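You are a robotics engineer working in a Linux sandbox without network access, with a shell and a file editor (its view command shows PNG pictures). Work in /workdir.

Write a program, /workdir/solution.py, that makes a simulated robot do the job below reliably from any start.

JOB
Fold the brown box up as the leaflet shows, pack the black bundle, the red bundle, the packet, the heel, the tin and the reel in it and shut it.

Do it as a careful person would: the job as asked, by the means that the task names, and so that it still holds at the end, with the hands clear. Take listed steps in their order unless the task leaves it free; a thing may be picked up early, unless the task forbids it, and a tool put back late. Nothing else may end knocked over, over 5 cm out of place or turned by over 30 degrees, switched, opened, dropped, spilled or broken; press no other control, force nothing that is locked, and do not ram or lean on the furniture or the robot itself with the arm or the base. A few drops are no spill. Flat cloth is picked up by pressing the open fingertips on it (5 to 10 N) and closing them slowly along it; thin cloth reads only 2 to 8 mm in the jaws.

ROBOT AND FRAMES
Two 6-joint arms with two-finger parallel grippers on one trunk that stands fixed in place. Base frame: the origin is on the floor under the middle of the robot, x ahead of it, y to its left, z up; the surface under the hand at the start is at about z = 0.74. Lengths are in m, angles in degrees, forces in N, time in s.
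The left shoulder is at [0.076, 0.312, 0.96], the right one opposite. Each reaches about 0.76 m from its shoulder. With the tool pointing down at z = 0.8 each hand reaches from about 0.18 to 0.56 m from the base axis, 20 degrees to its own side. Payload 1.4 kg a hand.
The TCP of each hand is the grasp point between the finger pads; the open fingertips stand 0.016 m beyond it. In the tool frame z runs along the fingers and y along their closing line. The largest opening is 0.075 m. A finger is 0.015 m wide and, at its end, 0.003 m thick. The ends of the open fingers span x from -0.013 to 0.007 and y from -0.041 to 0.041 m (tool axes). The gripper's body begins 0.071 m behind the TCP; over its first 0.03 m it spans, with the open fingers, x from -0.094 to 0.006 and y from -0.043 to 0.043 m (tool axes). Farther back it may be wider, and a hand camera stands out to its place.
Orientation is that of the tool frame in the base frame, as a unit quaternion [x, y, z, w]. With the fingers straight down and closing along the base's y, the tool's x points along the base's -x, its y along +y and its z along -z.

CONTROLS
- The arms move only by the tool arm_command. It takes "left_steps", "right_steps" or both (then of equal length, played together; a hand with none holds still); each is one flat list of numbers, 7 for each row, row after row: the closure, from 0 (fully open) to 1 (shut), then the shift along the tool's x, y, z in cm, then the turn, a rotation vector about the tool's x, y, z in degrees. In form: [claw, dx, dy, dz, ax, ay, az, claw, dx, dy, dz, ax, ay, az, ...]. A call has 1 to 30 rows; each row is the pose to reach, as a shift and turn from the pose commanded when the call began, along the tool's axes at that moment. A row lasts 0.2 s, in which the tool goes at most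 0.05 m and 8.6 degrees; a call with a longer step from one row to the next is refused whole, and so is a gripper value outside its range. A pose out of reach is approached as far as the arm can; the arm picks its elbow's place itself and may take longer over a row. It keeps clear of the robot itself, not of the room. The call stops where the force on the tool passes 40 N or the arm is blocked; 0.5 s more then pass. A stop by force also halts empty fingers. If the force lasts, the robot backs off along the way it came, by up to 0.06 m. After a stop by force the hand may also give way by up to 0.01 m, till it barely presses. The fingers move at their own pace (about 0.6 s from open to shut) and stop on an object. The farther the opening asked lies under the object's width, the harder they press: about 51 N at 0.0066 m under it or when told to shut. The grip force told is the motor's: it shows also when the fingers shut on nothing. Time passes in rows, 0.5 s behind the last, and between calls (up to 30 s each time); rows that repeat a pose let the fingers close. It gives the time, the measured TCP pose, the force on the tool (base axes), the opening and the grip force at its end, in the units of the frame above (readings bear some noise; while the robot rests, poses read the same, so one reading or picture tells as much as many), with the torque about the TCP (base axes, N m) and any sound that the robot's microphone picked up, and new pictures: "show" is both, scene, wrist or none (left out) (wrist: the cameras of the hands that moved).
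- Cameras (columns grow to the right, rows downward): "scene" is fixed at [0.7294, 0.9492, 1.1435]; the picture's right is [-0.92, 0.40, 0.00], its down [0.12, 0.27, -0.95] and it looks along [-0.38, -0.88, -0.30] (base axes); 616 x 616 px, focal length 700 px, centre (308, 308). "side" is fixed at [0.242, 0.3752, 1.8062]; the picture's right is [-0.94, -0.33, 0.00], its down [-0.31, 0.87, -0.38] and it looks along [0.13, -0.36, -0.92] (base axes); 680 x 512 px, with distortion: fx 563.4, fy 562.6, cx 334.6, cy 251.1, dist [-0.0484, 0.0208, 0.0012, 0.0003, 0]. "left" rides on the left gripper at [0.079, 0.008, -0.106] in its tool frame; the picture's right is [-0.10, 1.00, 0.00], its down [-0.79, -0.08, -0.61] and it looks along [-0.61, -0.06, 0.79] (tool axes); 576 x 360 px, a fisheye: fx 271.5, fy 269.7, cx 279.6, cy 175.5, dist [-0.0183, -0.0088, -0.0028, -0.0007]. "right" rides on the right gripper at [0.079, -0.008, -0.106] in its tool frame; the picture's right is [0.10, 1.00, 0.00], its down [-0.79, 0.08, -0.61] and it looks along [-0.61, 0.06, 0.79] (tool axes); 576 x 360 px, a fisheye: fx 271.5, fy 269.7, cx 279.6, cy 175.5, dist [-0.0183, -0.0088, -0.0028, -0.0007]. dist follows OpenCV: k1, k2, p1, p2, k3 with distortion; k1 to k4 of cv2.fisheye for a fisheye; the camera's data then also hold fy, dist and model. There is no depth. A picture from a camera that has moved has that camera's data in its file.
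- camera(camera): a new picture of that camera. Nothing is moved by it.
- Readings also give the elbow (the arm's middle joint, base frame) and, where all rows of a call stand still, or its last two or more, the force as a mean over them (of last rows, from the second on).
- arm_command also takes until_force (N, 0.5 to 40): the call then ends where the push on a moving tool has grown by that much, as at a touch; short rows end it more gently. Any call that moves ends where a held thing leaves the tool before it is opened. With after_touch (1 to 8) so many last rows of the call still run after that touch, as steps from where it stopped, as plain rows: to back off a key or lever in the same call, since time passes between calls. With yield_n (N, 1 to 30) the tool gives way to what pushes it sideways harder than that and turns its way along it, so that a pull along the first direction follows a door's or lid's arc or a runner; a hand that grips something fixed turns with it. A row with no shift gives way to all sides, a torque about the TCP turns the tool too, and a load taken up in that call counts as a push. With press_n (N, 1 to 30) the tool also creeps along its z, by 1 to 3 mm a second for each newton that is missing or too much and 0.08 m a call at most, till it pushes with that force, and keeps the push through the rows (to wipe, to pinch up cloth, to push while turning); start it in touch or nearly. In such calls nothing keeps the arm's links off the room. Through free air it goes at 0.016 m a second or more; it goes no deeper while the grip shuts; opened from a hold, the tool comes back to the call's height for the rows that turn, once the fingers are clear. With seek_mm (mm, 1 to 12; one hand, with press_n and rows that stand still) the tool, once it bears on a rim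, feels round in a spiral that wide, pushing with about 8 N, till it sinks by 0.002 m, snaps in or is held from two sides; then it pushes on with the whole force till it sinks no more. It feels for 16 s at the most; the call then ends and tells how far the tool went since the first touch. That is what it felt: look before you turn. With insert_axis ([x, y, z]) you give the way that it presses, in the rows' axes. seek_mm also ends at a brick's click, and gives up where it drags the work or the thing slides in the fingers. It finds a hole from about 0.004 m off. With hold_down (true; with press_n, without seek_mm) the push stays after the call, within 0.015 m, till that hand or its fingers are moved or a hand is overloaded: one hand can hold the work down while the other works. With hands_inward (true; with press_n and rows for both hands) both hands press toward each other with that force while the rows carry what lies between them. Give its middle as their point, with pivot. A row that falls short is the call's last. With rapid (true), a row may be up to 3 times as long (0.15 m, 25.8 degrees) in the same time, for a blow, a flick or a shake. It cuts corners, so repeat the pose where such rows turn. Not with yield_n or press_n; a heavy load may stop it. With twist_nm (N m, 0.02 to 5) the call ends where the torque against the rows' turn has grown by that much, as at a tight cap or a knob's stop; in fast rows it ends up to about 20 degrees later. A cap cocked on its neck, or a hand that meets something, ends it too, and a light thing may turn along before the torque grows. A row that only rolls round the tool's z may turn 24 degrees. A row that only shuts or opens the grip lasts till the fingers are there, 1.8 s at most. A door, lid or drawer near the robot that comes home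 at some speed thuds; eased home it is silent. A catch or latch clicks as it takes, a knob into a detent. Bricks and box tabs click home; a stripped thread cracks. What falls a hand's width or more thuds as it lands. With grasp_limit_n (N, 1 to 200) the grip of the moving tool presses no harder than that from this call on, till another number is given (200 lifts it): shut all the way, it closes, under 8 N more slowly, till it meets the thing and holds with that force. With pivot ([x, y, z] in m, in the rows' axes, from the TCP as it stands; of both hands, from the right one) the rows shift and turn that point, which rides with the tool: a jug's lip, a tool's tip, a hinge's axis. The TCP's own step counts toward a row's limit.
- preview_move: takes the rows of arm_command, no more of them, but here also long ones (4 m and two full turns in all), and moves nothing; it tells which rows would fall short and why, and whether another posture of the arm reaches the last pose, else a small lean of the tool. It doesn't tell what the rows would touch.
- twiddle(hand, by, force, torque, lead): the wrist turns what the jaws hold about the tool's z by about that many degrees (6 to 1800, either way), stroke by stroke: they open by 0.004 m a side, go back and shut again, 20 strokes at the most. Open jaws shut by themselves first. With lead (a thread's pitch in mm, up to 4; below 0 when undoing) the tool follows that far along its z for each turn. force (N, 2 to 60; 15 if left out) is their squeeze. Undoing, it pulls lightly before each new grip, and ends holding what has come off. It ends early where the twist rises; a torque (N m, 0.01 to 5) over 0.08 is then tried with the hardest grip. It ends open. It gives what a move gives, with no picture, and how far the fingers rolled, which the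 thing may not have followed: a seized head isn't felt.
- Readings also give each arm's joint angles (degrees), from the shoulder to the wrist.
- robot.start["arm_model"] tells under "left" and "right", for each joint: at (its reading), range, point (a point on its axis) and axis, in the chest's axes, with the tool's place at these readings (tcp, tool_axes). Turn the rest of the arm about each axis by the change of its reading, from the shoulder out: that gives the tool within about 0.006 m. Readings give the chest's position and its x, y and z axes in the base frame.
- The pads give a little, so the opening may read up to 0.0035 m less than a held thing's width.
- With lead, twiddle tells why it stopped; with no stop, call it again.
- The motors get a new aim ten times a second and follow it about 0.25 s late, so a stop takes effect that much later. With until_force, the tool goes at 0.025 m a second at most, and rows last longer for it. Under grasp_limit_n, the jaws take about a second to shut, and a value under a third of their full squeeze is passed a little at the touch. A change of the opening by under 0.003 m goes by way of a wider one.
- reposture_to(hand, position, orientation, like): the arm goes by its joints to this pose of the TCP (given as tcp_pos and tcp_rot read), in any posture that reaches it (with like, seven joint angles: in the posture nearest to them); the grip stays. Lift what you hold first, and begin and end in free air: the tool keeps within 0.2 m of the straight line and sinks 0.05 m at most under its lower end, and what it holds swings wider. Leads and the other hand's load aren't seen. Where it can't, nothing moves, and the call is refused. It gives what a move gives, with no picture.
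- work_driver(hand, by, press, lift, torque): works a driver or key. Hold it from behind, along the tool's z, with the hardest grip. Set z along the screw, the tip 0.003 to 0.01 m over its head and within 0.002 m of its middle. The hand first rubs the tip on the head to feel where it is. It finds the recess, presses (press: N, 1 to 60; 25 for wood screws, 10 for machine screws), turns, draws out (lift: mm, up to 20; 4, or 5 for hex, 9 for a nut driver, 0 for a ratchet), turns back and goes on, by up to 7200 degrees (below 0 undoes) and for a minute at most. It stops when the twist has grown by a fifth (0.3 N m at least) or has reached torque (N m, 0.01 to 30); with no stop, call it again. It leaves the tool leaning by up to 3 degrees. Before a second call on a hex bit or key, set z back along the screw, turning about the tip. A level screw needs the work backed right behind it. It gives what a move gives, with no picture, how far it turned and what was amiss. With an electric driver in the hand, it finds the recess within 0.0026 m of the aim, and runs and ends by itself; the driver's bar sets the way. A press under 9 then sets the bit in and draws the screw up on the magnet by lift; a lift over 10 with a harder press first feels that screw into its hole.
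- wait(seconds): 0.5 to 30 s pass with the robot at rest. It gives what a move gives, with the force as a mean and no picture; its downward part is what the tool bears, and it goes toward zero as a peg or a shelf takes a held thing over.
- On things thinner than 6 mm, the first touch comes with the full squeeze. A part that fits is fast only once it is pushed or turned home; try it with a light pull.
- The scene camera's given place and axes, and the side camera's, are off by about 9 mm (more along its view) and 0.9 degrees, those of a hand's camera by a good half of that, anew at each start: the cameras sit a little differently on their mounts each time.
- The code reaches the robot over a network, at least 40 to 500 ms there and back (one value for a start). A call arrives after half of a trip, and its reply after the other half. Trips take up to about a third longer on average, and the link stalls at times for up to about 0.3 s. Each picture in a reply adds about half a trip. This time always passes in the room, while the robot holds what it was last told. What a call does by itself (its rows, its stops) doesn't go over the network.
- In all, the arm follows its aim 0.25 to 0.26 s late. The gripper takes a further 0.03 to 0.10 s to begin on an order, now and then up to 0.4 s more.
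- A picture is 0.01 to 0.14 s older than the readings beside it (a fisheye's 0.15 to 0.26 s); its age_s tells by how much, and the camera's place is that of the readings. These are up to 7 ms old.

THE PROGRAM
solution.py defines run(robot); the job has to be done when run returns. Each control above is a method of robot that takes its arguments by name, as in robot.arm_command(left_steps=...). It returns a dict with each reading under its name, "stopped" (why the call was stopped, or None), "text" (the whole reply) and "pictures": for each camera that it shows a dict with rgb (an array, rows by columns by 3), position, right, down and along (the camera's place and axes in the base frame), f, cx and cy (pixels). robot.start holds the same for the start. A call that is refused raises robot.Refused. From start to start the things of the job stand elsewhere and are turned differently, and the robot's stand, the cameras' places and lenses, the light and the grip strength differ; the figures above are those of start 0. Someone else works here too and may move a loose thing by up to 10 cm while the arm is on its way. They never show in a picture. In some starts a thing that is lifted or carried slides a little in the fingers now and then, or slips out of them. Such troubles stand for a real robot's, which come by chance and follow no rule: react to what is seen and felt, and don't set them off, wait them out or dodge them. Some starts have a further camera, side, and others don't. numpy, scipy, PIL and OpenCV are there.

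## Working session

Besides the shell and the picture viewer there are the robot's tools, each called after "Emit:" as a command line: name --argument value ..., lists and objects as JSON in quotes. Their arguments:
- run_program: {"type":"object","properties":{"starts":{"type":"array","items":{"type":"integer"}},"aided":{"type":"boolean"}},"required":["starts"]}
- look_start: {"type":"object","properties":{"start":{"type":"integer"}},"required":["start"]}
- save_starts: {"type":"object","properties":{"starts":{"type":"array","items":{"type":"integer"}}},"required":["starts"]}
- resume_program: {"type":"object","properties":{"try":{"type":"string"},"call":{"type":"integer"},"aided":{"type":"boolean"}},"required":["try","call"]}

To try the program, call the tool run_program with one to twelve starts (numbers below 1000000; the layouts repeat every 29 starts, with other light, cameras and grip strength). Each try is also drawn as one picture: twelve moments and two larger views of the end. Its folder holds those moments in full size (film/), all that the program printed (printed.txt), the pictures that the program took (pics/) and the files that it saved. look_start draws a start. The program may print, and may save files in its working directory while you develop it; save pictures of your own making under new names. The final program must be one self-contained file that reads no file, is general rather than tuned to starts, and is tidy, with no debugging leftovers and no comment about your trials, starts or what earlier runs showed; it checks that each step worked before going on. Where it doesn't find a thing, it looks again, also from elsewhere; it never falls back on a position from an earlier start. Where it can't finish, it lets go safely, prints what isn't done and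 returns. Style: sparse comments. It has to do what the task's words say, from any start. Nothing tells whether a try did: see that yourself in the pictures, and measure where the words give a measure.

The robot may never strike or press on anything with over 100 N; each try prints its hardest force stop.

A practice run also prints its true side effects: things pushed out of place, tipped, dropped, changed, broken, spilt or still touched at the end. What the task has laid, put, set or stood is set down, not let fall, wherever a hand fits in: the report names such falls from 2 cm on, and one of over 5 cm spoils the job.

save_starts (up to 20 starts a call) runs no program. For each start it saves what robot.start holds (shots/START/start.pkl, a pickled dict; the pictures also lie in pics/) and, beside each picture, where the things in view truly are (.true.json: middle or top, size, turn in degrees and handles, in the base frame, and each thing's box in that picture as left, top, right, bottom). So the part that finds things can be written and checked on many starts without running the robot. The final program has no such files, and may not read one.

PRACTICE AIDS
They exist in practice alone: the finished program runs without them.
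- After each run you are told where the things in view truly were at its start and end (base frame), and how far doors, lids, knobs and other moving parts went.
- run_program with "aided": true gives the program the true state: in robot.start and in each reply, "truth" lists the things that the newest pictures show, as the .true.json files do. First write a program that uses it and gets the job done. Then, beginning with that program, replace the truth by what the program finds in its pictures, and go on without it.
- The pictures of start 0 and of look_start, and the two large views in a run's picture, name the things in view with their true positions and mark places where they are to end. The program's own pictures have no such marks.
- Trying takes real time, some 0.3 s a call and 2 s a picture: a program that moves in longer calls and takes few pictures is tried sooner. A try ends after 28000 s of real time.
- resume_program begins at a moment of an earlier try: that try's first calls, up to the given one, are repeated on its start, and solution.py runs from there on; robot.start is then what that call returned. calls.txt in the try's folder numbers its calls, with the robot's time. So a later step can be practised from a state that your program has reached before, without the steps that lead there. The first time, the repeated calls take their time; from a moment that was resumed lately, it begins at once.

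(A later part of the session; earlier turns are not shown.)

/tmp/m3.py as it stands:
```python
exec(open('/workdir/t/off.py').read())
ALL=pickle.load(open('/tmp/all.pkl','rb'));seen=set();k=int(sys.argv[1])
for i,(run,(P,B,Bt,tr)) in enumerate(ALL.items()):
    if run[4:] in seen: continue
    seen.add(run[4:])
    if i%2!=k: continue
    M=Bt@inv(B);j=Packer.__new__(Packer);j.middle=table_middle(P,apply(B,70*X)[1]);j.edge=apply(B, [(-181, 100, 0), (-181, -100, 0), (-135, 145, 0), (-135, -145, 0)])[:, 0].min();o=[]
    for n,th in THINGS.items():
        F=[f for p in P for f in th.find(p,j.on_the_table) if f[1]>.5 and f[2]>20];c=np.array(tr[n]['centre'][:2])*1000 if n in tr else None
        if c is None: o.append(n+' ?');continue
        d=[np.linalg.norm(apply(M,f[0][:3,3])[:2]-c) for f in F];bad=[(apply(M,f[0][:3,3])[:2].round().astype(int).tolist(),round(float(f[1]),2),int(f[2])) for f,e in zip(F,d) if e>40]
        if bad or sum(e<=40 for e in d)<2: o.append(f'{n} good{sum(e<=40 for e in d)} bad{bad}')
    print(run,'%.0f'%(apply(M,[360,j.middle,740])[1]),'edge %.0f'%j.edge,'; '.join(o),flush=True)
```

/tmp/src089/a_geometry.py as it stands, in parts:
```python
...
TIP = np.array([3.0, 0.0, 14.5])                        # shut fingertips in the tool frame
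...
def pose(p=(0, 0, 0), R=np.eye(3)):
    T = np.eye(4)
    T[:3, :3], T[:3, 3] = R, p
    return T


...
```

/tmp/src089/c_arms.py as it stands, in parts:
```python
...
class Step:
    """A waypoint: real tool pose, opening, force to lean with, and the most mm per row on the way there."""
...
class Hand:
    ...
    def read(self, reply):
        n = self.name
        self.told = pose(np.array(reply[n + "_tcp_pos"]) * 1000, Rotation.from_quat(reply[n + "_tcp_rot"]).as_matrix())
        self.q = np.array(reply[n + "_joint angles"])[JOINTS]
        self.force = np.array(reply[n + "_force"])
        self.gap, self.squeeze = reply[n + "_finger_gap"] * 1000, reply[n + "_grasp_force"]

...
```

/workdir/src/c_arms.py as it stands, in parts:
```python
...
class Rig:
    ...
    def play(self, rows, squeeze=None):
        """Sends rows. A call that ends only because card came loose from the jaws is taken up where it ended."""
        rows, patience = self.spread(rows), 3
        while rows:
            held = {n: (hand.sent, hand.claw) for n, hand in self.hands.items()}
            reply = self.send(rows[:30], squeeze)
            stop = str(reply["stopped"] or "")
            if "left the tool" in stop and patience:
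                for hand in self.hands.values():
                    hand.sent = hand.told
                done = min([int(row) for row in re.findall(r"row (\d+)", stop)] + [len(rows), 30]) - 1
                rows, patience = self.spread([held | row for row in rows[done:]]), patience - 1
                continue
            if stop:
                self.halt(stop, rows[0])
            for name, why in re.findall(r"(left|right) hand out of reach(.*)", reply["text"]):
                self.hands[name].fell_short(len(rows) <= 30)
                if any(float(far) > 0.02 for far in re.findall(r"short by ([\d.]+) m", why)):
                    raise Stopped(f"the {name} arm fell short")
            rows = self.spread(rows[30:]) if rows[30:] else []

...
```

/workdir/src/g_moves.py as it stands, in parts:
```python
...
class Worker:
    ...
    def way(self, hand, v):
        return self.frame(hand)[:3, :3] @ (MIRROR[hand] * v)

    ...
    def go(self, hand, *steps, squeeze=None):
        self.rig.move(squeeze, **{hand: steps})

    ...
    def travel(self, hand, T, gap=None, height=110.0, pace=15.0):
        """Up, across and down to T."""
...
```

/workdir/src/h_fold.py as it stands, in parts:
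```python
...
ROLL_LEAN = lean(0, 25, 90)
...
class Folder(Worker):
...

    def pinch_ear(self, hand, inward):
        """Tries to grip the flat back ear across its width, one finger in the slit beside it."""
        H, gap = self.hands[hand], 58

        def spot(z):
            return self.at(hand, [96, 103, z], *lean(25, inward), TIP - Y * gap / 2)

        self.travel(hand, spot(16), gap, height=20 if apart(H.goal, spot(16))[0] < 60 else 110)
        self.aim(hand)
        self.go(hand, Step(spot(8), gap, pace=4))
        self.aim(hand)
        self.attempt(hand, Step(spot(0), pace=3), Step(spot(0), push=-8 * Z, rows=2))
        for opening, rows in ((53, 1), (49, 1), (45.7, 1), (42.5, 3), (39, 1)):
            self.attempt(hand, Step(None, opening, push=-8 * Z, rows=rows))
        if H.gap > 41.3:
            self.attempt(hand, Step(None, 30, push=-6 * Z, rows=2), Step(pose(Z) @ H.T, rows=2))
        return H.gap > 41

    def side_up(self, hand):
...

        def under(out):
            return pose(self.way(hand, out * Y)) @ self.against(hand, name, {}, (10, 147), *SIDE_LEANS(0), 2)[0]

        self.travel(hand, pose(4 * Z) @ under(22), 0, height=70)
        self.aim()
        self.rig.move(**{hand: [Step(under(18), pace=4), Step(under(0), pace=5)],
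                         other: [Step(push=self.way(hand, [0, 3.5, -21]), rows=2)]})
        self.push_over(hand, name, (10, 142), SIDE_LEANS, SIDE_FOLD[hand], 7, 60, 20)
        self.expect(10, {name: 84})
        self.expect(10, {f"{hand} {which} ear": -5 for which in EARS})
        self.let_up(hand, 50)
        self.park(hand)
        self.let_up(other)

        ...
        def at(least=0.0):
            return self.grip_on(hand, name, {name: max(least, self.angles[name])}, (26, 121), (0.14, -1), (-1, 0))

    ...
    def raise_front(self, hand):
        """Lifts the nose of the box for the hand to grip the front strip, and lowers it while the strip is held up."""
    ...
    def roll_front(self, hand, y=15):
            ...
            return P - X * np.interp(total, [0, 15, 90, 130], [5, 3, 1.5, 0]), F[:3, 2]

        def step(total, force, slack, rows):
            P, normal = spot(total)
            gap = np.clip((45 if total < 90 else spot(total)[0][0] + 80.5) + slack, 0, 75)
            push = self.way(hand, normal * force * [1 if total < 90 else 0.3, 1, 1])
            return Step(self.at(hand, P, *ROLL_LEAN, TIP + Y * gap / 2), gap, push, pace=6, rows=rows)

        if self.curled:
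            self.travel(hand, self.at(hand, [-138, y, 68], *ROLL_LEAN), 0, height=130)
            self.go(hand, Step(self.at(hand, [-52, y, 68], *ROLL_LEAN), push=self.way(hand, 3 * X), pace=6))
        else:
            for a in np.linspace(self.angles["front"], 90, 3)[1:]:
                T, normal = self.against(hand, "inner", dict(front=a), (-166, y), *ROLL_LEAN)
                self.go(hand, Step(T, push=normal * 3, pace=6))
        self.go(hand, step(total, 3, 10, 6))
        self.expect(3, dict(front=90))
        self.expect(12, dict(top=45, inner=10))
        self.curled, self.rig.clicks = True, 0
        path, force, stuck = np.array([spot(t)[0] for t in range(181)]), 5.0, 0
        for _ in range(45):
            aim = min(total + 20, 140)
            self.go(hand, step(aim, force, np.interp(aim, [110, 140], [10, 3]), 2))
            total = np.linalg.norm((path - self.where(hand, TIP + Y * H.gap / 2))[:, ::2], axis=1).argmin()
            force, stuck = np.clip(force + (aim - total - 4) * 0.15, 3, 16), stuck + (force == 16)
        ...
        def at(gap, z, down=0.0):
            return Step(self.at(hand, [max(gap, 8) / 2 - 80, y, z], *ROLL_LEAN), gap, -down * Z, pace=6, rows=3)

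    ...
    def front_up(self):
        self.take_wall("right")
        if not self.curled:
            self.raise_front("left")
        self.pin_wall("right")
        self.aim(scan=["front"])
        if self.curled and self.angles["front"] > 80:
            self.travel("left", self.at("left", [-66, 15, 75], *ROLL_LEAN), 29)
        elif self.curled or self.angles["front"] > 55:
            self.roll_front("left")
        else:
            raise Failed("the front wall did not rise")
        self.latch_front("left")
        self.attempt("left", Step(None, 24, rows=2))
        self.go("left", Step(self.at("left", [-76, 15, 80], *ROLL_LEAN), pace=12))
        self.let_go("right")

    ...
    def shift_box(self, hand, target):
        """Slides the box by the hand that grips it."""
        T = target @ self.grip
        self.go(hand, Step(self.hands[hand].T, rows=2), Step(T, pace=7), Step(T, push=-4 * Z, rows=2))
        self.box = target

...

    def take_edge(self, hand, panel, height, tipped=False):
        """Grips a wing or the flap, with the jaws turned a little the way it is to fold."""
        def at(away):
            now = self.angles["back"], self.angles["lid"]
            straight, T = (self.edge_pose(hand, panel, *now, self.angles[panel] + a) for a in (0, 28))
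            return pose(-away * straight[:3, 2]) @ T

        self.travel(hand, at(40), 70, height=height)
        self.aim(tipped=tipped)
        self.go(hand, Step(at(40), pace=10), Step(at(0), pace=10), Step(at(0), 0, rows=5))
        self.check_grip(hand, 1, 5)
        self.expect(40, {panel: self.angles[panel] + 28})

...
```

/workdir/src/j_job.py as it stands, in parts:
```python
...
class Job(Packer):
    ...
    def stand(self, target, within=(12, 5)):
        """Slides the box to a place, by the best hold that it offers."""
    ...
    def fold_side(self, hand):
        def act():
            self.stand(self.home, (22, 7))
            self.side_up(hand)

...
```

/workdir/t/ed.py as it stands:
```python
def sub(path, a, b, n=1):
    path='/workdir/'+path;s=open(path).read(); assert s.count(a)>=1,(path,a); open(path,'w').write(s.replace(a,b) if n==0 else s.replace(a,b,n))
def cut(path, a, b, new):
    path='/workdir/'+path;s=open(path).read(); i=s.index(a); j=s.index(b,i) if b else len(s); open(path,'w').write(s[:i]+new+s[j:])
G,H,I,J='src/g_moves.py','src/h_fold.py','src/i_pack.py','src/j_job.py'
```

```bash
cd /workdir && cat > /tmp/e.py <<'E'
exec(open('/workdir/t/ed.py').read())
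sub(H,'''            self.travel(hand, self.at(hand, [-138, y, 68], *ROLL_LEAN), 0, height=130)
            self.go(hand, Step(self.at(hand, [-52, y, 68], *ROLL_LEAN), push=self.way(hand, 3 * X), pace=6))
''','''            self.travel(hand, self.at(hand, [-136, y, 64], *ROLL_LEAN), 0, height=130)
            self.go(hand, *[Step(self.at(hand, [x, y, 64], *ROLL_LEAN, TIP + Y * gap / 2), gap, self.way(hand, [2, 0, -1]),
                                 pace=4) for x, gap in ((-90, 0), (-84, 55), (-55, 55))])
''')
sub(H,'''        self.go(hand, step(total, 3, 10, 6))
''','''            self.go(hand, step(0, 3, 10, 6))
''')
sub(H,'''        if not self.curled:
            self.raise_front("left")
''','''        if self.curled:
            self.shift_box("right", pose(22 * X) @ self.home)
        else:
            self.raise_front("left")
''')
sub(J,'''            self.stand(self.home, (22, 7))
            self.front_up()''','''            self.stand(self.home, (22, 7))
            self.front_up()''')
E
python3 /tmp/e.py; sed -i 's/,flush=True//' /tmp/m3.py; (python3 /tmp/m3.py 0 > /tmp/o0 & python3 /tmp/m3.py 1 > /tmp/o1; wait); cat /tmp/o0 /tmp/o1 | cut -c1-220; sed -n '/def roll_front/,/def latch_front/p' src/h_fold.py | sed -n 14,34p
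```

```text
088_start1 -20 edge 168 
088_start14 -73 edge 183 
088_start20 -69 edge 185 
088_start25 -70 edge 194 
088_start6 -19 edge 193 
089_start40 -19 edge 265 
089_start51 -70 edge 209 
089_start8 27 edge 255 
090_start10 30 edge 211 
090_start15 22 edge 226 
090_start17 27 edge 237 
090_start24 27 edge 217 
090_start27 -22 edge 266 
088_start13 29 edge 124 
088_start19 -71 edge 178 
088_start21 -23 edge 198 
088_start4 28 edge 181 
088_start7 -71 edge 204 
089_start3 26 edge 228 
089_start5 -25 edge 267 
089_start9 -71 edge 162 
090_start12 -19 edge 222 
090_start16 29 edge 184 
090_start18 26 edge 208 
090_start26 -23 edge 222 
090_start28 -22 edge 178 
            push = self.way(hand, normal * force * [1 if total < 90 else 0.3, 1, 1])
            return Step(self.at(hand, P, *ROLL_LEAN, TIP + Y * gap / 2), gap, push, pace=6, rows=rows)

        if self.curled:
            self.travel(hand, self.at(hand, [-136, y, 64], *ROLL_LEAN), 0, height=130)
            self.go(hand, *[Step(self.at(hand, [x, y, 64], *ROLL_LEAN, TIP + Y * gap / 2), gap, self.way(hand, [2, 0, -1]),
                                 pace=4) for x, gap in ((-90, 0), (-84, 55), (-55, 55))])
        else:
            for a in np.linspace(self.angles["front"], 90, 3)[1:]:
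                T, normal = self.against(hand, "inner", dict(front=a), (-166, y), *ROLL_LEAN)
                self.go(hand, Step(T, push=normal * 3, pace=6))
            self.go(hand, step(0, 3, 10, 6))
        self.expect(3, dict(front=90))
        self.expect(12, dict(top=45, inner=10))
        self.curled, self.rig.clicks = True, 0
        path, force, stuck = np.array([spot(t)[0] for t in range(181)]), 5.0, 0
        for _ in range(45):
            aim = min(total + 20, 140)
            self.go(hand, step(aim, force, np.interp(aim, [110, 140], [10, 3]), 2))
            total = np.linalg.norm((path - self.where(hand, TIP + Y * H.gap / 2))[:, ::2], axis=1).argmin()
            force, stuck = np.clip(force + (aim - total - 4) * 0.15, 3, 16), stuck + (force == 16)
```

```bash
cd /workdir && for s in 26 28 24 27 10 16 18; do echo "== $s"; grep -nE "RECOVER|!!|STOP" runs/090_start$s/log.txt | grep -v "held thing" | cut -c1-175;  grep -E "^#[0-9]+ (!! )?(drag|pick|pinch_ear|push_over|take_edge|bend_flap) " runs/090_start$s/log.txt | sed -E 's/^#[0-9]+ //; s/ g[0-9].*//; s/!! (drag|pick).*/!!\1/; s/(left|right) //; s/ bundle//; s/drag /D:/; s/pick /p:/; s/push_over //; s/left /L/; s/right /R/; s/ ear//; s/pinch_ear/pinch/; s/take_edge //' | tr '\n' ' '; echo; done; grep -B6 -A2 "packed tin" runs/090_start28/log.txt | cut -c1-150
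```

```text
== 26
26:   STOP 188 ['left'] stopped in row 2 (left hand): the force on the tool passed its limit at 40 N (th [464. 115.   4.]
30:   STOP 199 ['left'] stopped in row 2 (left hand): the force on the tool passed its limit at 40 N (th [465. 109.   3.]
57:   STOP 288 ['right'] stopped in row 3 (right hand): the force on the tool passed its limit at 40 N (t [ 443. -160.    3.]
102:   STOP 405 ['left'] stopped in row 2 (left hand): the force on the tool passed its limit at 40 N (th [288.   0.   5.]
p:tin pinch left pinch left pinch left pinch left pinch left pinch left Lside pinch right Rside Rfront Rback Lfront Lback Rwing Lwing flap p:black D:reel p:reel D:packet p:packet p:tin p:red D:heel p:heel p:heel D:heel p:heel bend_flap  
== 28
21:   STOP 152 ['left'] stopped in row 3 (left hand): the force on the tool passed its limit at 40 N (th [451. 114.   9.]
91:   STOP 353 ['left'] stopped in row 2 (left hand): the force on the tool passed its limit at 40 N (th [290. -11.   6.]
p:reel D:black p:black pinch left pinch left pinch left pinch left Lside pinch right Rside Rfront Rback Lfront Lback Rwing Lwing flap p:reel p:black p:packet p:red D:tin p:tin D:heel p:heel D:heel p:heel D:heel p:heel bend_flap  
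== 24
30:   STOP 178 ['left'] stopped in row 2 (left hand): the force on the tool passed its limit at 40 N (th [451. 164.   2.]
p:red pinch left pinch left pinch left pinch left Lside pinch right pinch right Rside Rfront Rback Lfront Lback Rwing Lwing flap p:black p:packet D:reel p:reel p:red D:heel D:heel p:heel D:tin p:tin bend_flap  
== 27
19:   STOP 146 ['left'] stopped in row 2 (left hand): the force on the tool passed its limit at 40 N (th [462. 122.   2.]
p:black pinch left Lside pinch right Rside Rfront Rback Lfront Lback Rwing Lwing flap p:black D:reel p:reel D:packet p:packet p:tin p:red D:heel p:heel bend_flap  
== 10
15:   STOP 117 ['left'] stopped in row 2 (left hand): the force on the tool passed its limit at 40 N (th [447. 166.   4.]
pinch left Lside pinch right Rside Rfront Rback Lfront Lback Rwing Lwing flap p:black p:packet D:reel p:reel p:red D:tin p:tin D:heel p:heel bend_flap  
== 16
p:heel pinch left Lside pinch right Rside Rfront Rback Lfront Lback Rwing Lwing flap p:black D:packet p:packet D:reel p:reel p:red p:tin D:heel p:heel bend_flap  
== 18
71:   STOP 297 ['left'] stopped in row 2 (left hand): the force on the tool passed its limit at 40 N (th [276.  47.   6.]
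p:black p:red pinch left Lside pinch right Rside Rfront Rback Lfront Lback Rwing Lwing flap p:reel p:black D:packet p:packet p:red p:tin D:heel D:heel p:heel bend_flap  
#543 drag right tin g74.8/0.1 (385,-9) y26 t0 
   OFF 549 right 25 mm 3.0 deg [ 10.3  62.2  58.4  61.1  89.7 -14.7] [-0.5  0.  -1.1]
#551 pick right tin g74.8/46.2 (385,-9) y26 t0 
#554 look set_down lr n105 s0.81 box err [-1, -2, 0] -0 inner=98(+4) Rfear=90(-8)
#557 set_down right tin g74.8/54.6 (385,-9) y26 t0 
#559 look pack lr n113 s0.86 box err [1, -2, 0] -0 inner=98(+4) Rfear=90(-7)
  packed tin in_box True seen [ 29. -65.   0.] true (array([ 27., -65.,  22.]), 27)
#569 drag right heel g74.8/0.0 (385,-9) y26 t0 
#571 pick right heel g74.8/75.2 (385,-9) y26 t0 
```

```bash
cd /workdir && cat mk.sh && wc -l src/*.py && cat src/g_moves.py src/h_fold.py
```

```text
#!/bin/bash
cd /workdir; cat src/*.py t/dbg.py "$@" > solution.py; python3 -c "import ast;ast.parse(open('/workdir/solution.py').read())"
   127 src/a_geometry.py
   119 src/b_camera.py
   288 src/c_arms.py
    58 src/d_box.py
   226 src/e_track.py
   141 src/f_things.py
   208 src/g_moves.py
   352 src/h_fold.py
   359 src/i_pack.py
   239 src/j_job.py
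  2117 total


# ---- looking and moving

# Fingertip places over the table with their leans, for the survey and for measuring the arms' errors.
WATCH = (335, 240, 250, 6, 24, 110)
SURVEY = [(300, 230, 255, 8, 0, 180), (470, 290, 225, 10, 0, 90), (310, 270, 250, 8, 0, 90), WATCH]
SEARCH = [(330, 130, 240, 10, 0, 150), (470, 200, 215, 25, 0, 180), (280, 340, 240, 0, 0, 130)]
TOUR = [(300, 200, 100, 0, 0, 150), (330, 80, 85, 0, 0, 180), (350, 25, 85, 15, 25, 180), (460, 40, 90, 15, 22, 180),
        (360, 130, 95, 10, 45, 180), (430, 130, 90, 22, 0, 180), (455, 110, 90, -4, 5, 160), (490, 220, 90, 0, 0, 110),
        (450, 50, 150, -8, 32, 110), (400, -30, 100, 28, 15, 90), (390, 75, 85, 0, 0, 90), (290, 10, 100, 0, 25, 90),
        (290, 70, 90, 8, -12, 80), (270, 140, 110, 0, 40, 95), WATCH]
CAMERA_SIGMA = np.repeat([2.5, 0.6], 3)
STANDING = [6, 6, 0.3, 0.2, 0.2, 2]                     # how far a box on the table may have moved unseen


class Worker:
    def __init__(self, robot):
        self.rig = Rig(robot)
        self.hands = self.rig.hands
        self.box, self.displaced, self.match, self.white = None, False, 0.0, {}
        self.angles, self.doubt = dict.fromkeys(HINGES, 0.0), dict.fromkeys(HINGES, 0.4)
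        self.offset = dict.fromkeys(HANDS, np.eye(4))

    def picture(self, hand):
        picture = self.rig.picture(hand)
        if self.white:
            picture.develop(self.white[hand], self.hands[hand].mount)
        return picture

    def survey(self, poses=SURVEY, hands=HANDS):
        pictures = []
        for place in poses:
            self.rig.move(**{h: [Step(self.over_table(h, *place), 75, pace=40, swing=True), Step()] for h in hands})
            pictures += map(self.picture, hands)
        return pictures

    def calibrate(self):
        """Measures the cameras' mounts and colours and the arms' errors, with the flat blank as the gauge."""
        def sight(pictures, box):
            return Sighting(pictures, box, self.angles, [0.01] * 6, self.doubt, np.repeat([15, 3], 3)).refine()

        pictures = self.survey()
        for name, hand in self.hands.items():
            own = [p for p in pictures if p.hand == name]
            self.white[name], hand.mount = find_white(own), fit_mount(own, hand.mount)
            for picture in own:
                self.rig.locate(picture).develop(self.white[name], hand.mount)
        for _ in range(3):
            box = search_box(pictures, on_table(400, 0), self.angles, 200, 60)
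            tours = [self.survey(TOUR, [hand]) for hand in HANDS]
            sightings = [sight([p], box) for p in pictures + tours[0] + tours[1]]
            good = [s for s in sightings if s.matched > 20 and s.share > 0.85]
            if min(sum(s.pictures[0].hand == hand for s in good) for hand in HANDS) >= 8:
                self.box, misses = calibrate(self.hands, good, box)
                if np.mean(misses > 4) < 0.08 and self.look().share > 0.8:
                    return [self.rig.locate(p) for p in pictures]
            for hand in self.hands.values():
                hand.arm.set_error(0 * hand.arm.error)
            pictures = self.survey()
        raise Failed("the flat blank was not found")

    def expect(self, doubt, angles):
        self.angles.update(angles)
        self.doubt.update(dict.fromkeys(angles, doubt))

    def look(self, *hands, near=False, tipped=False, scan=()):
        """Updates the box's pose and folds; `near` also keeps what the pictures show of each arm's error."""
        pictures = [self.picture(hand) for hand in hands or HANDS]

        def sight(box, sigma, **guess):
            doubt = self.doubt | dict.fromkeys(guess, 20)
            seen = Sighting(pictures, box, self.angles | guess, sigma, doubt, CAMERA_SIGMA).refine()
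            for hinge in scan:
                seen.scan(hinge, np.arange(-4, 126, 3.0))
            return seen

        seen = sight(self.box, [8, 8, 5, 3, 3, 4]) if tipped else sight(flat(self.box), STANDING)
        if seen.share < 0.85 and scan:
            sprung = sight(flat(self.box), STANDING, **{n: 0.6 * self.angles[n] for n in scan})
            if sprung.share > seen.share + 0.08:
                seen = sprung
        if seen.share < 0.7 and not tipped:
            wide = sight(search_box(pictures, flat(self.box), self.angles, 120, 30), [10, 10, 0.3, 0.2, 0.2, 4])
            if wide.share > seen.share + 0.15 and wide.matched > seen.matched:
                seen = wide
        self.displaced = apart(self.box, seen.box)[0] > 35
        self.box, self.angles, self.match = seen.box, seen.angles, seen.share
        self.doubt = {n: min(self.doubt[n], 2 + 1.5 * seen.doubt[n]) for n in HINGES}
        self.offset = dict.fromkeys(HANDS, np.eye(4))
        if near:
            self.offset.update({p.hand: p.T @ inv(camera) for p, camera in zip(pictures, seen.cameras)})
        return seen

    def aim(self, *hands, **how):
        """Looks from close by before a hand makes contact."""
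        self.look(*hands, near=True, **how)
        if self.displaced:
            raise Failed("the box is not where it was")

    def frame(self, hand):
        return self.offset[hand] @ self.box

    def at(self, hand, tip, z=-Z, x=-X, point=TIP, frame=None):
        m = MIRROR[hand]
        return (self.frame(hand) if frame is None else frame) @ tool(m * tip, m * z, m * x, m * point)

    def over_table(self, hand, x, y, z, *angles):
        return self.at(hand, [x, y, z], *lean(*angles), frame=on_table(0, 0))

    def way(self, hand, v):
        return self.frame(hand)[:3, :3] @ (MIRROR[hand] * v)

    def where(self, hand, point=TIP):
        return MIRROR[hand] * apply(inv(self.frame(hand)) @ self.hands[hand].T, MIRROR[hand] * point)

    def go(self, hand, *steps, squeeze=None):
        self.rig.move(squeeze, **{hand: steps})

    def attempt(self, hand, *steps, squeeze=None):
        try:
            self.go(hand, *steps, squeeze=squeeze)
        except Stopped:
            return False
        return True

    def eased(self, hand, T):
        """T with the fingers tipped away from the arm's foot as far as its reach demands."""
        arm, tip = self.hands[hand].arm, apply(T, TIP)
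        for deg in range(0, 61, 4):
            M = about(tip, np.cross(tip - arm.points[0], Z), deg) @ T
            q, room = arm.solve(M)
            if room > -np.inf and q[2] > 32 and q[3] < arm.high[3] - 4:
                return M
        return T

    def travel(self, hand, T, gap=None, height=110.0, pace=15.0):
        """Up, across and down to T."""
        A = self.hands[hand].goal
        top = max(TABLE + height, min(A[2, 3], T[2, 3]))
        up, over = (self.eased(hand, pose(Z * max(0, top - M[2, 3])) @ M) for M in (A, T))
        if self.hands[hand].astray:
            self.go(hand, Step(up, pace=20))
            self.rig.resync(hand)
        self.go(hand, Step(up, pace=20), Step(over, gap, pace=40, swing=True), Step(T, pace=pace))

    def park(self, *hands):
        for hand in hands or HANDS:
            H, T = self.hands[hand], self.over_table(hand, *WATCH)
            if apart(H.goal, T)[0] > 15:
                up = self.eased(hand, pose(Z * max(0, TABLE + 170 - H.goal[2, 3])) @ H.goal)
                self.go(hand, Step(up, pace=20), Step(T, pace=40, swing=True), Step(gap=75, rows=2))
                self.rig.resync(hand)

    def hold(self, hand, x, y, force, inward):
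        """Pins the bottom to the table."""
        leaning = lean(np.interp(x, [0, 100], [10, 15]), inward)
        self.travel(hand, self.at(hand, [x, y, 85], *leaning), 0)
        self.aim()
        self.go(hand, Step(self.at(hand, [x, y, 25], *leaning), pace=15), Step(self.at(hand, [x, y, -3], *leaning), pace=6))
        self.go(hand, Step(pose(-2 * Z) @ self.hands[hand].T, push=-force * Z, rows=3))

    def let_up(self, hand, by=25):
        self.go(hand, Step(rows=2), Step(self.eased(hand, pose(by * Z) @ self.hands[hand].goal), pace=10))

    def let_go(self, hand, gap=30, by=55):
        H = self.hands[hand]
        if H.push.any():
            self.attempt(hand, Step(H.T, rows=3))
        self.attempt(hand, Step(None, gap, rows=3))
        self.go(hand, Step(H.goal @ pose(-by * Z), pace=14))

    def against(self, hand, panel, angles, spot, z, x, away=0.0):
        """The pose in which the shut fingers touch a panel's outer face, their tip over this spot of the blank."""
        F, m = frames({**self.angles, **angles})[panel], MIRROR[hand]
        T = tool(apply(F, m * [*spot, 0]), m * z, m * x)
        P = apply(inv(F) @ T, FINGERS)
        depth = P[depth_in(PANELS[panel][3], P) > 0, 2].max()
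        T = pose(-(depth + away) * F[:3, 2]) @ T
        T = T @ pose(Z * max(0, 3.5 - apply(T, FINGERS)[:, 2].min()) / T[2, 2])
        return self.frame(hand) @ T, self.frame(hand)[:3, :3] @ F[:3, 2]

    def grip_on(self, hand, panel, angles, spot, into, flat_side):
        """The pose for gripping a panel at a spot of the blank, the fingers pointing along `into` on it."""
        F, m = frames({**self.angles, **angles})[panel], MIRROR[hand]
        return self.frame(hand) @ F @ tool(m * [*spot, MID], m * [*into, 0], m * [*flat_side, 0])

    def push_over(self, hand, panel, spot, leaning, end, force, back, dwell=0, also=lambda a: {}):
        """Pushes a panel round its crease, leaning on it as hard as it takes, and follows it as it springs back."""
        H, first, steps = self.hands[hand], self.angles[panel], []

        def at(a, away=0.0):
            return self.against(hand, panel, {panel: a, **also(a)}, spot, *leaning(a), away)

        for a in np.linspace(first, end, int((end - first) / 8) + 2):
            T, normal = at(a)
            steps.append(Step(T, push=normal * force * min(1, (a - first) / 20), pace=6))
        self.go(hand, *steps)
        most = 2.5 * force
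        for _ in range(6):
            self.go(hand, Step(T, push=normal * force, pace=5, rows=2))
            short = (apply(T, TIP) - H.tip) @ normal
            if short < 1.5 or force >= most:
                break
            force = min(most, force + 0.8 * short / H.give(normal))
        if dwell:
            self.rig.wait(dwell)
        self.go(hand, *[Step(at(a, 3)[0], pace=6) for a in np.linspace(end, end - back, 7)[1:]])


# ---- folding

SIDE_LEANS = leans((90, 10, 45, 180), (135, 10, 25, 180))
EAR_LEANS = {"front": leans((0, -13, 44, 95), (25, -5, 40, 92), (45, 6, 34, 90), (90, 12, 10, 80), (150, 8, -12, 80)),
             "back": leans((0, 0, 28, 180), (90, -6, 5, 180), (150, -3, -10, 160))}
SIDE_FOLD = {"left": 147, "right": 138}
EAR_FOLDS = {"front": ((-122, 128), 146), "back": ((122, 128), 158)}
EARS = {"front": 76, "back": 85}                        # flatter ears jam their wall
ROLL_LEAN = lean(0, 25, 90)
EDGE_GRIPS = {"wing": ((244, 128), (-0.6, -1), (-1, 0)), "flap": ((301, 36), (-1, -0.6), (0, 1))}


class Folder(Worker):
    """Card springs back by some 40 %, so every crease is folded well past the angle at which it is to rest."""
    home = grip = None
    curled = False                                      # whether the front strip has been rolled before

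    def pinch_ear(self, hand, inward):
        """Tries to grip the flat back ear across its width, one finger in the slit beside it."""
        H, gap = self.hands[hand], 58

        def spot(z):
            return self.at(hand, [96, 103, z], *lean(25, inward), TIP - Y * gap / 2)

        self.travel(hand, spot(16), gap, height=20 if apart(H.goal, spot(16))[0] < 60 else 110)
        self.aim(hand)
        self.go(hand, Step(spot(8), gap, pace=4))
        self.aim(hand)
        self.attempt(hand, Step(spot(0), pace=3), Step(spot(0), push=-8 * Z, rows=2))
        for opening, rows in ((53, 1), (49, 1), (45.7, 1), (42.5, 3), (39, 1)):
            self.attempt(hand, Step(None, opening, push=-8 * Z, rows=rows))
        if H.gap > 41.3:
            self.attempt(hand, Step(None, 30, push=-6 * Z, rows=2), Step(pose(Z) @ H.T, rows=2))
        return H.gap > 41

    def side_up(self, hand):
        H, name, other = self.hands[hand], hand + " side", OTHER[hand]
        self.hold(other, 0, 65, 18, 25)
        self.aim()
        for inward in (0.5, 0.5, 2, -1) * 2 + (None,):
            if self.angles[name] > 10:
                break
            if inward is None:
                raise Failed("the side wall stayed flat")
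            if self.pinch_ear(hand, inward):
                crease = apply(self.frame(hand), MIRROR[hand] * [0, 106.5, MID])
                path = [about(crease, SIDE[hand] * self.box[:3, 0], a) @ H.T for a in (8, 16, 24, 32, 40, 48, 30)]
                self.attempt(hand, *[Step(T, pace=4) for T in path])
                self.let_go(hand, 52, 30)
                self.expect(12, {name: 15})
                self.aim()
            else:
                self.let_up(hand, 14)

        def under(out):
            return pose(self.way(hand, out * Y)) @ self.against(hand, name, {}, (10, 147), *SIDE_LEANS(0), 2)[0]

        self.travel(hand, pose(4 * Z) @ under(22), 0, height=70)
        self.aim()
        self.rig.move(**{hand: [Step(under(18), pace=4), Step(under(0), pace=5)],
                         other: [Step(push=self.way(hand, [0, 3.5, -21]), rows=2)]})
        self.push_over(hand, name, (10, 142), SIDE_LEANS, SIDE_FOLD[hand], 7, 60, 20)
        self.expect(10, {name: 84})
        self.expect(10, {f"{hand} {which} ear": -5 for which in EARS})
        self.let_up(hand, 50)
        self.park(hand)
        self.let_up(other)

    def ear_in(self, hand, which):
        name, wall, leaning = f"{hand} {which} ear", hand + " side", EAR_LEANS[which]
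        spot, end = EAR_FOLDS[which]
        dwell = 15 if which == "back" or self.angles[name] > 30 else 0
        T = self.against(hand, name, {}, spot, *leaning(self.angles[name]), 16)[0]
        self.travel(hand, pose(self.way(hand, rot(X, self.angles[wall]) @ Y * 40)) @ T, 0, height=80)
        self.aim()
        side = self.angles[wall]
        self.go(hand, Step(self.against(hand, name, {}, spot, *leaning(self.angles[name]), 16)[0], pace=10))
        self.push_over(hand, name, spot, leaning, end, 1.3, 55, dwell,
                       lambda a: {wall: min(side + np.interp(a, [0, 10, 40, 90, 150], [0, 18, 18, 4, -3]),
                                           np.interp(a, [35, 70], [87, 77]))})
        self.expect(14, {name: 0.56 * end})
        self.expect(7, {wall: side - 4})
        self.let_up(hand, 45)

    def ears_out(self, hand):
        """The ears of one side that are still in the way of their wall."""
        return [w for w, least in EARS.items() if self.angles[f"{hand} {w} ear"] < least and self.angles[w] < 20]

    def ears_in(self, hand):
        self.hold(OTHER[hand], 112, 42, 19, 22)
        for which in self.ears_out(hand):
            self.ear_in(hand, which)
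        self.park(hand)
        self.let_up(OTHER[hand], 60)

    def take_wall(self, hand):
        """Grips a side wall deep down and stands it upright."""
        H, name = self.hands[hand], hand + " side"

        def at(least=0.0):
            return self.grip_on(hand, name, {name: max(least, self.angles[name])}, (26, 121), (0.14, -1), (-1, 0))

        self.travel(hand, at() @ pose(-50 * Z), 30, height=125)
        self.aim()
        self.go(hand, Step(at(), pace=8), Step(at(), 0, rows=4))
        self.check_grip(hand, 1, 5)
        self.go(hand, Step(at(86), pace=6))
        self.grip = inv(self.box) @ H.goal
        self.expect(4, {name: 86})

    def check_grip(self, hand, least, most):
        if not least < self.hands[hand].gap < most:
            raise Failed(f"the {hand} hand missed its grip")

    def raise_front(self, hand):
        """Lifts the nose of the box for the hand to grip the front strip, and lowers it while the strip is held up."""
        other, y = OTHER[hand], 10

        def held(lift, back, front, bend, force):
            self.box = self.home @ about(318.7 * X, Y, lift) @ about(79 * X, Y, back)
            T = self.grip_on(hand, "inner", dict(front=front, top=bend / 2, inner=bend / 2), (-157, y), (1, -0.47), (0, 1))
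            push = rot(Y, lift + back + front) @ Z * force
            return Step(T, push=push, pace=12), Step(self.box @ self.grip, push=-push - Z * force, pace=12)

        def under(back, front, force, away=0.0):
            self.box = self.home @ about(79 * X, Y, back)
            T, normal = self.against(hand, "inner", dict(front=front, top=0, inner=0), (-160, y),
                                     rot(Y, -back) @ lean(6, 25)[0], Y, away)
            return Step(T, push=normal * force, pace=8), Step(self.box @ self.grip, push=-Z * 2.5 * force, pace=8)

        def both(at, keys):
            self.rig.move(**dict(zip((hand, other), zip(*(at(*key) for key in keys)))))

        self.offset[hand] = np.eye(4)
        if self.angles["front"] < 35:
            self.go(other, held(0, 5, 0, 0, 0)[1], held(14, 10, 0, 0, 0)[1])
            straight, T = (held(14, 10, self.angles["front"], bend, 0)[0].T for bend in (0, 20))
            self.travel(hand, pose(-40 * straight[:3, 2]) @ T, 66, height=215, pace=14)
            self.go(hand, Step(T, pace=12), Step(T, 0, rows=5))
            self.check_grip(hand, 1, 5)
            both(held, between([(14, 10, 0, 20, 0), (10, 11, 22, 18, 3), (0, 13, 66, 12, 3), (0, 12, 92, 10, 3)], 4))
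            both(held, [(0, 14, 60, 4, 0)])
            self.let_go(hand, 30, 40)
            self.go(hand, Step(under(14, 46, 0, 9)[0].T @ pose(-45 * Z), 0, pace=15))
        else:
            self.go(other, under(14, 0, 0)[1])
            self.travel(hand, under(14, self.angles["front"], 0, 9)[0].T @ pose(-45 * Z), 0, height=160)
        self.go(hand, Step(under(14, max(46, self.angles["front"]), 0, 9)[0].T, pace=10))
        both(under, np.linspace((14, max(52, self.angles["front"]), 1), (0, 78, 3), 4))
        self.expect(6, dict(front=74, top=3, inner=3))

    def pin_wall(self, hand):
        """Stands the gripped wall upright and presses it on the table."""
        turn = about(apply(self.box, MIRROR[hand] * [0, 106.5, MID]), SIDE[hand] * self.box[:3, 0], 4)
        self.go(hand, Step(turn @ self.hands[hand].goal, pace=5), Step(None, push=-22 * Z, rows=3))

    def roll_front(self, hand, y=15):
        """Rolls the inner wall over the ears with the far finger; the near one backs the front wall at the end."""
        H, total = self.hands[hand], 60 * self.curled

        def spot(total):
            top = min(86, total * 0.8)
            F = frames(dict(front=90, top=top, inner=total - top))["inner"]
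            P = apply(F, [-134.8 - np.interp(total, [0, 40, 90, 130, 180], [39, 40, 41, 38, 34]), y, 0])
            return P - X * np.interp(total, [0, 15, 90, 130], [5, 3, 1.5, 0]), F[:3, 2]

        def step(total, force, slack, rows):
            P, normal = spot(total)
            gap = np.clip((45 if total < 90 else spot(total)[0][0] + 80.5) + slack, 0, 75)
            push = self.way(hand, normal * force * [1 if total < 90 else 0.3, 1, 1])
            return Step(self.at(hand, P, *ROLL_LEAN, TIP + Y * gap / 2), gap, push, pace=6, rows=rows)

        if self.curled:
            self.travel(hand, self.at(hand, [-136, y, 64], *ROLL_LEAN), 0, height=130)
            self.go(hand, *[Step(self.at(hand, [x, y, 64], *ROLL_LEAN, TIP + Y * gap / 2), gap, self.way(hand, [2, 0, -1]),
                                 pace=4) for x, gap in ((-90, 0), (-84, 55), (-55, 55))])
        else:
            for a in np.linspace(self.angles["front"], 90, 3)[1:]:
                T, normal = self.against(hand, "inner", dict(front=a), (-166, y), *ROLL_LEAN)
                self.go(hand, Step(T, push=normal * 3, pace=6))
            self.go(hand, step(0, 3, 10, 6))
        self.expect(3, dict(front=90))
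        self.expect(12, dict(top=45, inner=10))
        self.curled, self.rig.clicks = True, 0
        path, force, stuck = np.array([spot(t)[0] for t in range(181)]), 5.0, 0
        for _ in range(45):
            aim = min(total + 20, 140)
            self.go(hand, step(aim, force, np.interp(aim, [110, 140], [10, 3]), 2))
            total = np.linalg.norm((path - self.where(hand, TIP + Y * H.gap / 2))[:, ::2], axis=1).argmin()
            force, stuck = np.clip(force + (aim - total - 4) * 0.15, 3, 16), stuck + (force == 16)
            if total > 130:
                break
            if stuck > 2:                               # let an ear that was swung inward spring back
                self.go(hand, step(total, 1, 10, 2), step(70, 1, 10, 4), step(70, 1, 10, 4))
                total, force, stuck = 75, 6.0, 0
        else:
            raise Failed("the inner wall does not pass the ears")
        self.expect(3, {f"{h} side": 89 for h in HANDS} | {f"{h} front ear": 90 for h in HANDS})

    def latch_front(self, hand, y=15):
        """Squeezes the double wall low down, where its tabs don't jam, and wipes it downward till they click home."""
        H = self.hands[hand]

        def at(gap, z, down=0.0):
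            return Step(self.at(hand, [max(gap, 8) / 2 - 80, y, z], *ROLL_LEAN), gap, -down * Z, pace=6, rows=3)

        for _ in range(5):
            for down in (4, 8, 12):
                self.attempt(hand, at(29, 12, down))
                if self.where(hand)[2] < 16:
                    break
            self.attempt(hand, at(21, 13), at(12, 14), at(0, 14, -2))
            self.check_grip(hand, 5, 25)
            light = H.gap - 0.8
            for down in (8, 14, 20, 26):
                if self.rig.clicks < 2 and light < 11 and self.where(hand)[2] > 8:
                    self.attempt(hand, Step(None, light, push=-down * Z, rows=3))
            if self.rig.clicks >= 2:
                return self.expect(4, dict(top=80, inner=100))
        raise Failed("the tabs did not click")

    def front_up(self):
        self.take_wall("right")
        if self.curled:
            self.shift_box("right", pose(22 * X) @ self.home)
        else:
            self.raise_front("left")
        self.pin_wall("right")
        self.aim(scan=["front"])
        if self.curled and self.angles["front"] > 80:
            self.travel("left", self.at("left", [-66, 15, 75], *ROLL_LEAN), 29)
        elif self.curled or self.angles["front"] > 55:
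            self.roll_front("left")
        else:
            raise Failed("the front wall did not rise")
        self.latch_front("left")
        self.attempt("left", Step(None, 24, rows=2))
        self.go("left", Step(self.at("left", [-76, 15, 80], *ROLL_LEAN), pace=12))
        self.let_go("right")

    def take_front(self, hand, low=26):
        """Grips the front wall, leaning out of the other hand's way."""
        def at(z):
            return self.at(hand, [-75.7, 80, z], *lean(0, 44, 90))

        self.travel(hand, at(71), 40, height=90)
        self.aim()
        self.go(hand, Step(at(71), pace=10), Step(at(low), pace=10), Step(at(low), 0, rows=4))
        self.check_grip(hand, 6, 13)
        self.aim()
        self.grip = inv(self.frame(hand)) @ self.hands[hand].T

    def placed(self, hand, x=0.0, y=0.0, yaw=0.0):
        return on_table(self.home[0, 3] + x, 0.3 * self.home[1, 3] + SIDE[hand] * y, SIDE[hand] * yaw)

    def loading(self, hand):
        """Where the box stands while this hand packs it: with its lid swung to the other side."""
        return self.placed("left", *{"left": (-5, -15, -25), "right": (45, 0, 28)}[hand])

    def shift_box(self, hand, target):
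        """Slides the box by the hand that grips it."""
        T = target @ self.grip
        self.go(hand, Step(self.hands[hand].T, rows=2), Step(T, pace=7), Step(T, push=-4 * Z, rows=2))
        self.box = target

    def edge_pose(self, hand, panel, back, lid, fold):
        return self.grip_on(hand, panel, {"back": back, "lid": lid, panel: fold}, *EDGE_GRIPS[panel.split()[-1]])

    def take_edge(self, hand, panel, height, tipped=False):
        """Grips a wing or the flap, with the jaws turned a little the way it is to fold."""
        def at(away):
            now = self.angles["back"], self.angles["lid"]
            straight, T = (self.edge_pose(hand, panel, *now, self.angles[panel] + a) for a in (0, 28))
            return pose(-away * straight[:3, 2]) @ T

        self.travel(hand, at(40), 70, height=height)
        self.aim(tipped=tipped)
        self.go(hand, Step(at(40), pace=10), Step(at(0), pace=10), Step(at(0), 0, rows=5))
        self.check_grip(hand, 1, 5)
        self.expect(40, {panel: self.angles[panel] + 28})

    def carry(self, hand, panel, *keys):
        """Leads a gripped panel through rows of: box x, y and yaw, back wall, lid, fold. The other hand leads the box."""
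        B = inv(self.placed(hand)) @ self.box
        now = B[0, 3], SIDE[hand] * B[1, 3], SIDE[hand] * heading(B[:3, 0]), *map(self.angles.get, ("back", "lid", panel))
        steps, holds = [], []
        for a, b in zip((now, *keys), keys):
            for key in between([a, b], int(np.abs(np.subtract(b, a)).max() / 8) + 1):
                self.box = self.placed(hand, *key[:3])
                steps.append(Step(self.edge_pose(hand, panel, *key[3:]), pace=16))
                holds.append(Step(self.box @ self.grip, push=-4 * Z, pace=16))
        self.rig.move(**{hand: steps, OTHER[hand]: holds})
        self.angles.update(zip(("back", "lid", panel), keys[-1][3:]))

    def back_up(self, hand):
        """The other hand tips the box for this one to take its wing, and lowers it while the lid is drawn upright."""
        other, first, wing = OTHER[hand], flat(self.box), hand + " wing"

        def at(yaw, tip, start=self.placed(hand)):
            turn = about(apply(start, -79 * X), Z, SIDE[hand] * yaw)
            return pose([yaw / 3, 0, min(tip / 2, 6)]) @ turn @ start @ about(-79 * X, Y, -tip)

        self.go(other, *[Step(at(34 * (t - 0.3) / 0.7, 30 * t, blend(first, self.placed(hand), t)) @ self.grip, pace=14)
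                         for t in (0.3, 0.65, 1)])
        self.box = at(34, 30)
        self.expect(2.5, {n: self.angles[n] for n in ("back", "lid", "flap")})
        self.take_edge(hand, wing, 150, tipped=True)
        off, steps, holds = self.box @ inv(at(34, 30)), [], []
        for t, back, lid, force in zip((0.2, 0.4, 0.6, 0.8, 1, 1, 1, 1), (14, 28, 42, 56, 70, 85, 98, 108),
                                       (-2, -4, -6, -8, -10, -13, -16, -18), (1.3, 2, 2.4, 2.7, 3, 4, 5, 5.5)):
            B = at(34 - 14 * back / 108, 30 * (1 - t))
            self.box = blend(off @ B, B, t)
            push = self.box[:3, :3] @ rot(Y, -back) @ Z * force
            steps.append(Step(self.edge_pose(hand, wing, back, lid, 28), push=push, pace=16))
            holds.append(Step(B @ self.grip, push=-push / 2 - 14 * t * t * Z, pace=16))
        self.rig.move(**{hand: steps, other: holds})
        self.rig.move(**{hand: [Step(self.edge_pose(hand, wing, 60, 0, 28), pace=16)],
                         other: [Step(B @ self.grip, push=-5 * Z)]})
        self.expect(25, dict(back=60, lid=0))

    def wing_in(self, hand):
        other, wing, first = OTHER[hand], hand + " wing", self.angles["back"] < 20
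        self.take_front(other)
        if first:
            self.back_up(hand)
        else:
            self.shift_box(other, self.placed(hand, -5, 0, 12))
            self.take_edge(hand, wing, 170)
        self.carry(hand, wing, (5, 0, 0, 45, 62 if first else 45, max(50, self.angles[wing])), (30, 10, -18, 45, 45, 120),
                   (45, 20, -30, 45, 54, 167))
        self.rig.wait(30)
        self.carry(hand, wing, (25, 10, -18, 42, 36, 120), (5, 0, -5, 40, 32, 92))
        self.let_go(hand, 40)
        self.expect(8, {"back": 35, "lid": 18, wing: 87})
        self.park(hand)
        self.shift_box(other, self.placed(hand))
        self.let_go(other, 40)

    def flap_in(self):
        self.take_front("right")
        self.shift_box("right", self.placed("left", -40, 0, 36))
        self.take_edge("left", "flap", 200)
        self.carry("left", "flap", (-10, 0, 15, 20, 8, 144))
        self.rig.wait(30)
        self.carry("left", "flap", (-5, 0, 15, 34, 16, 78))
        self.let_go("left", 40)
        self.expect(8, dict(back=27, lid=18, flap=70))
        self.park("left")
        self.shift_box("right", self.placed("left", 10))
        self.let_go("right", 40)
```

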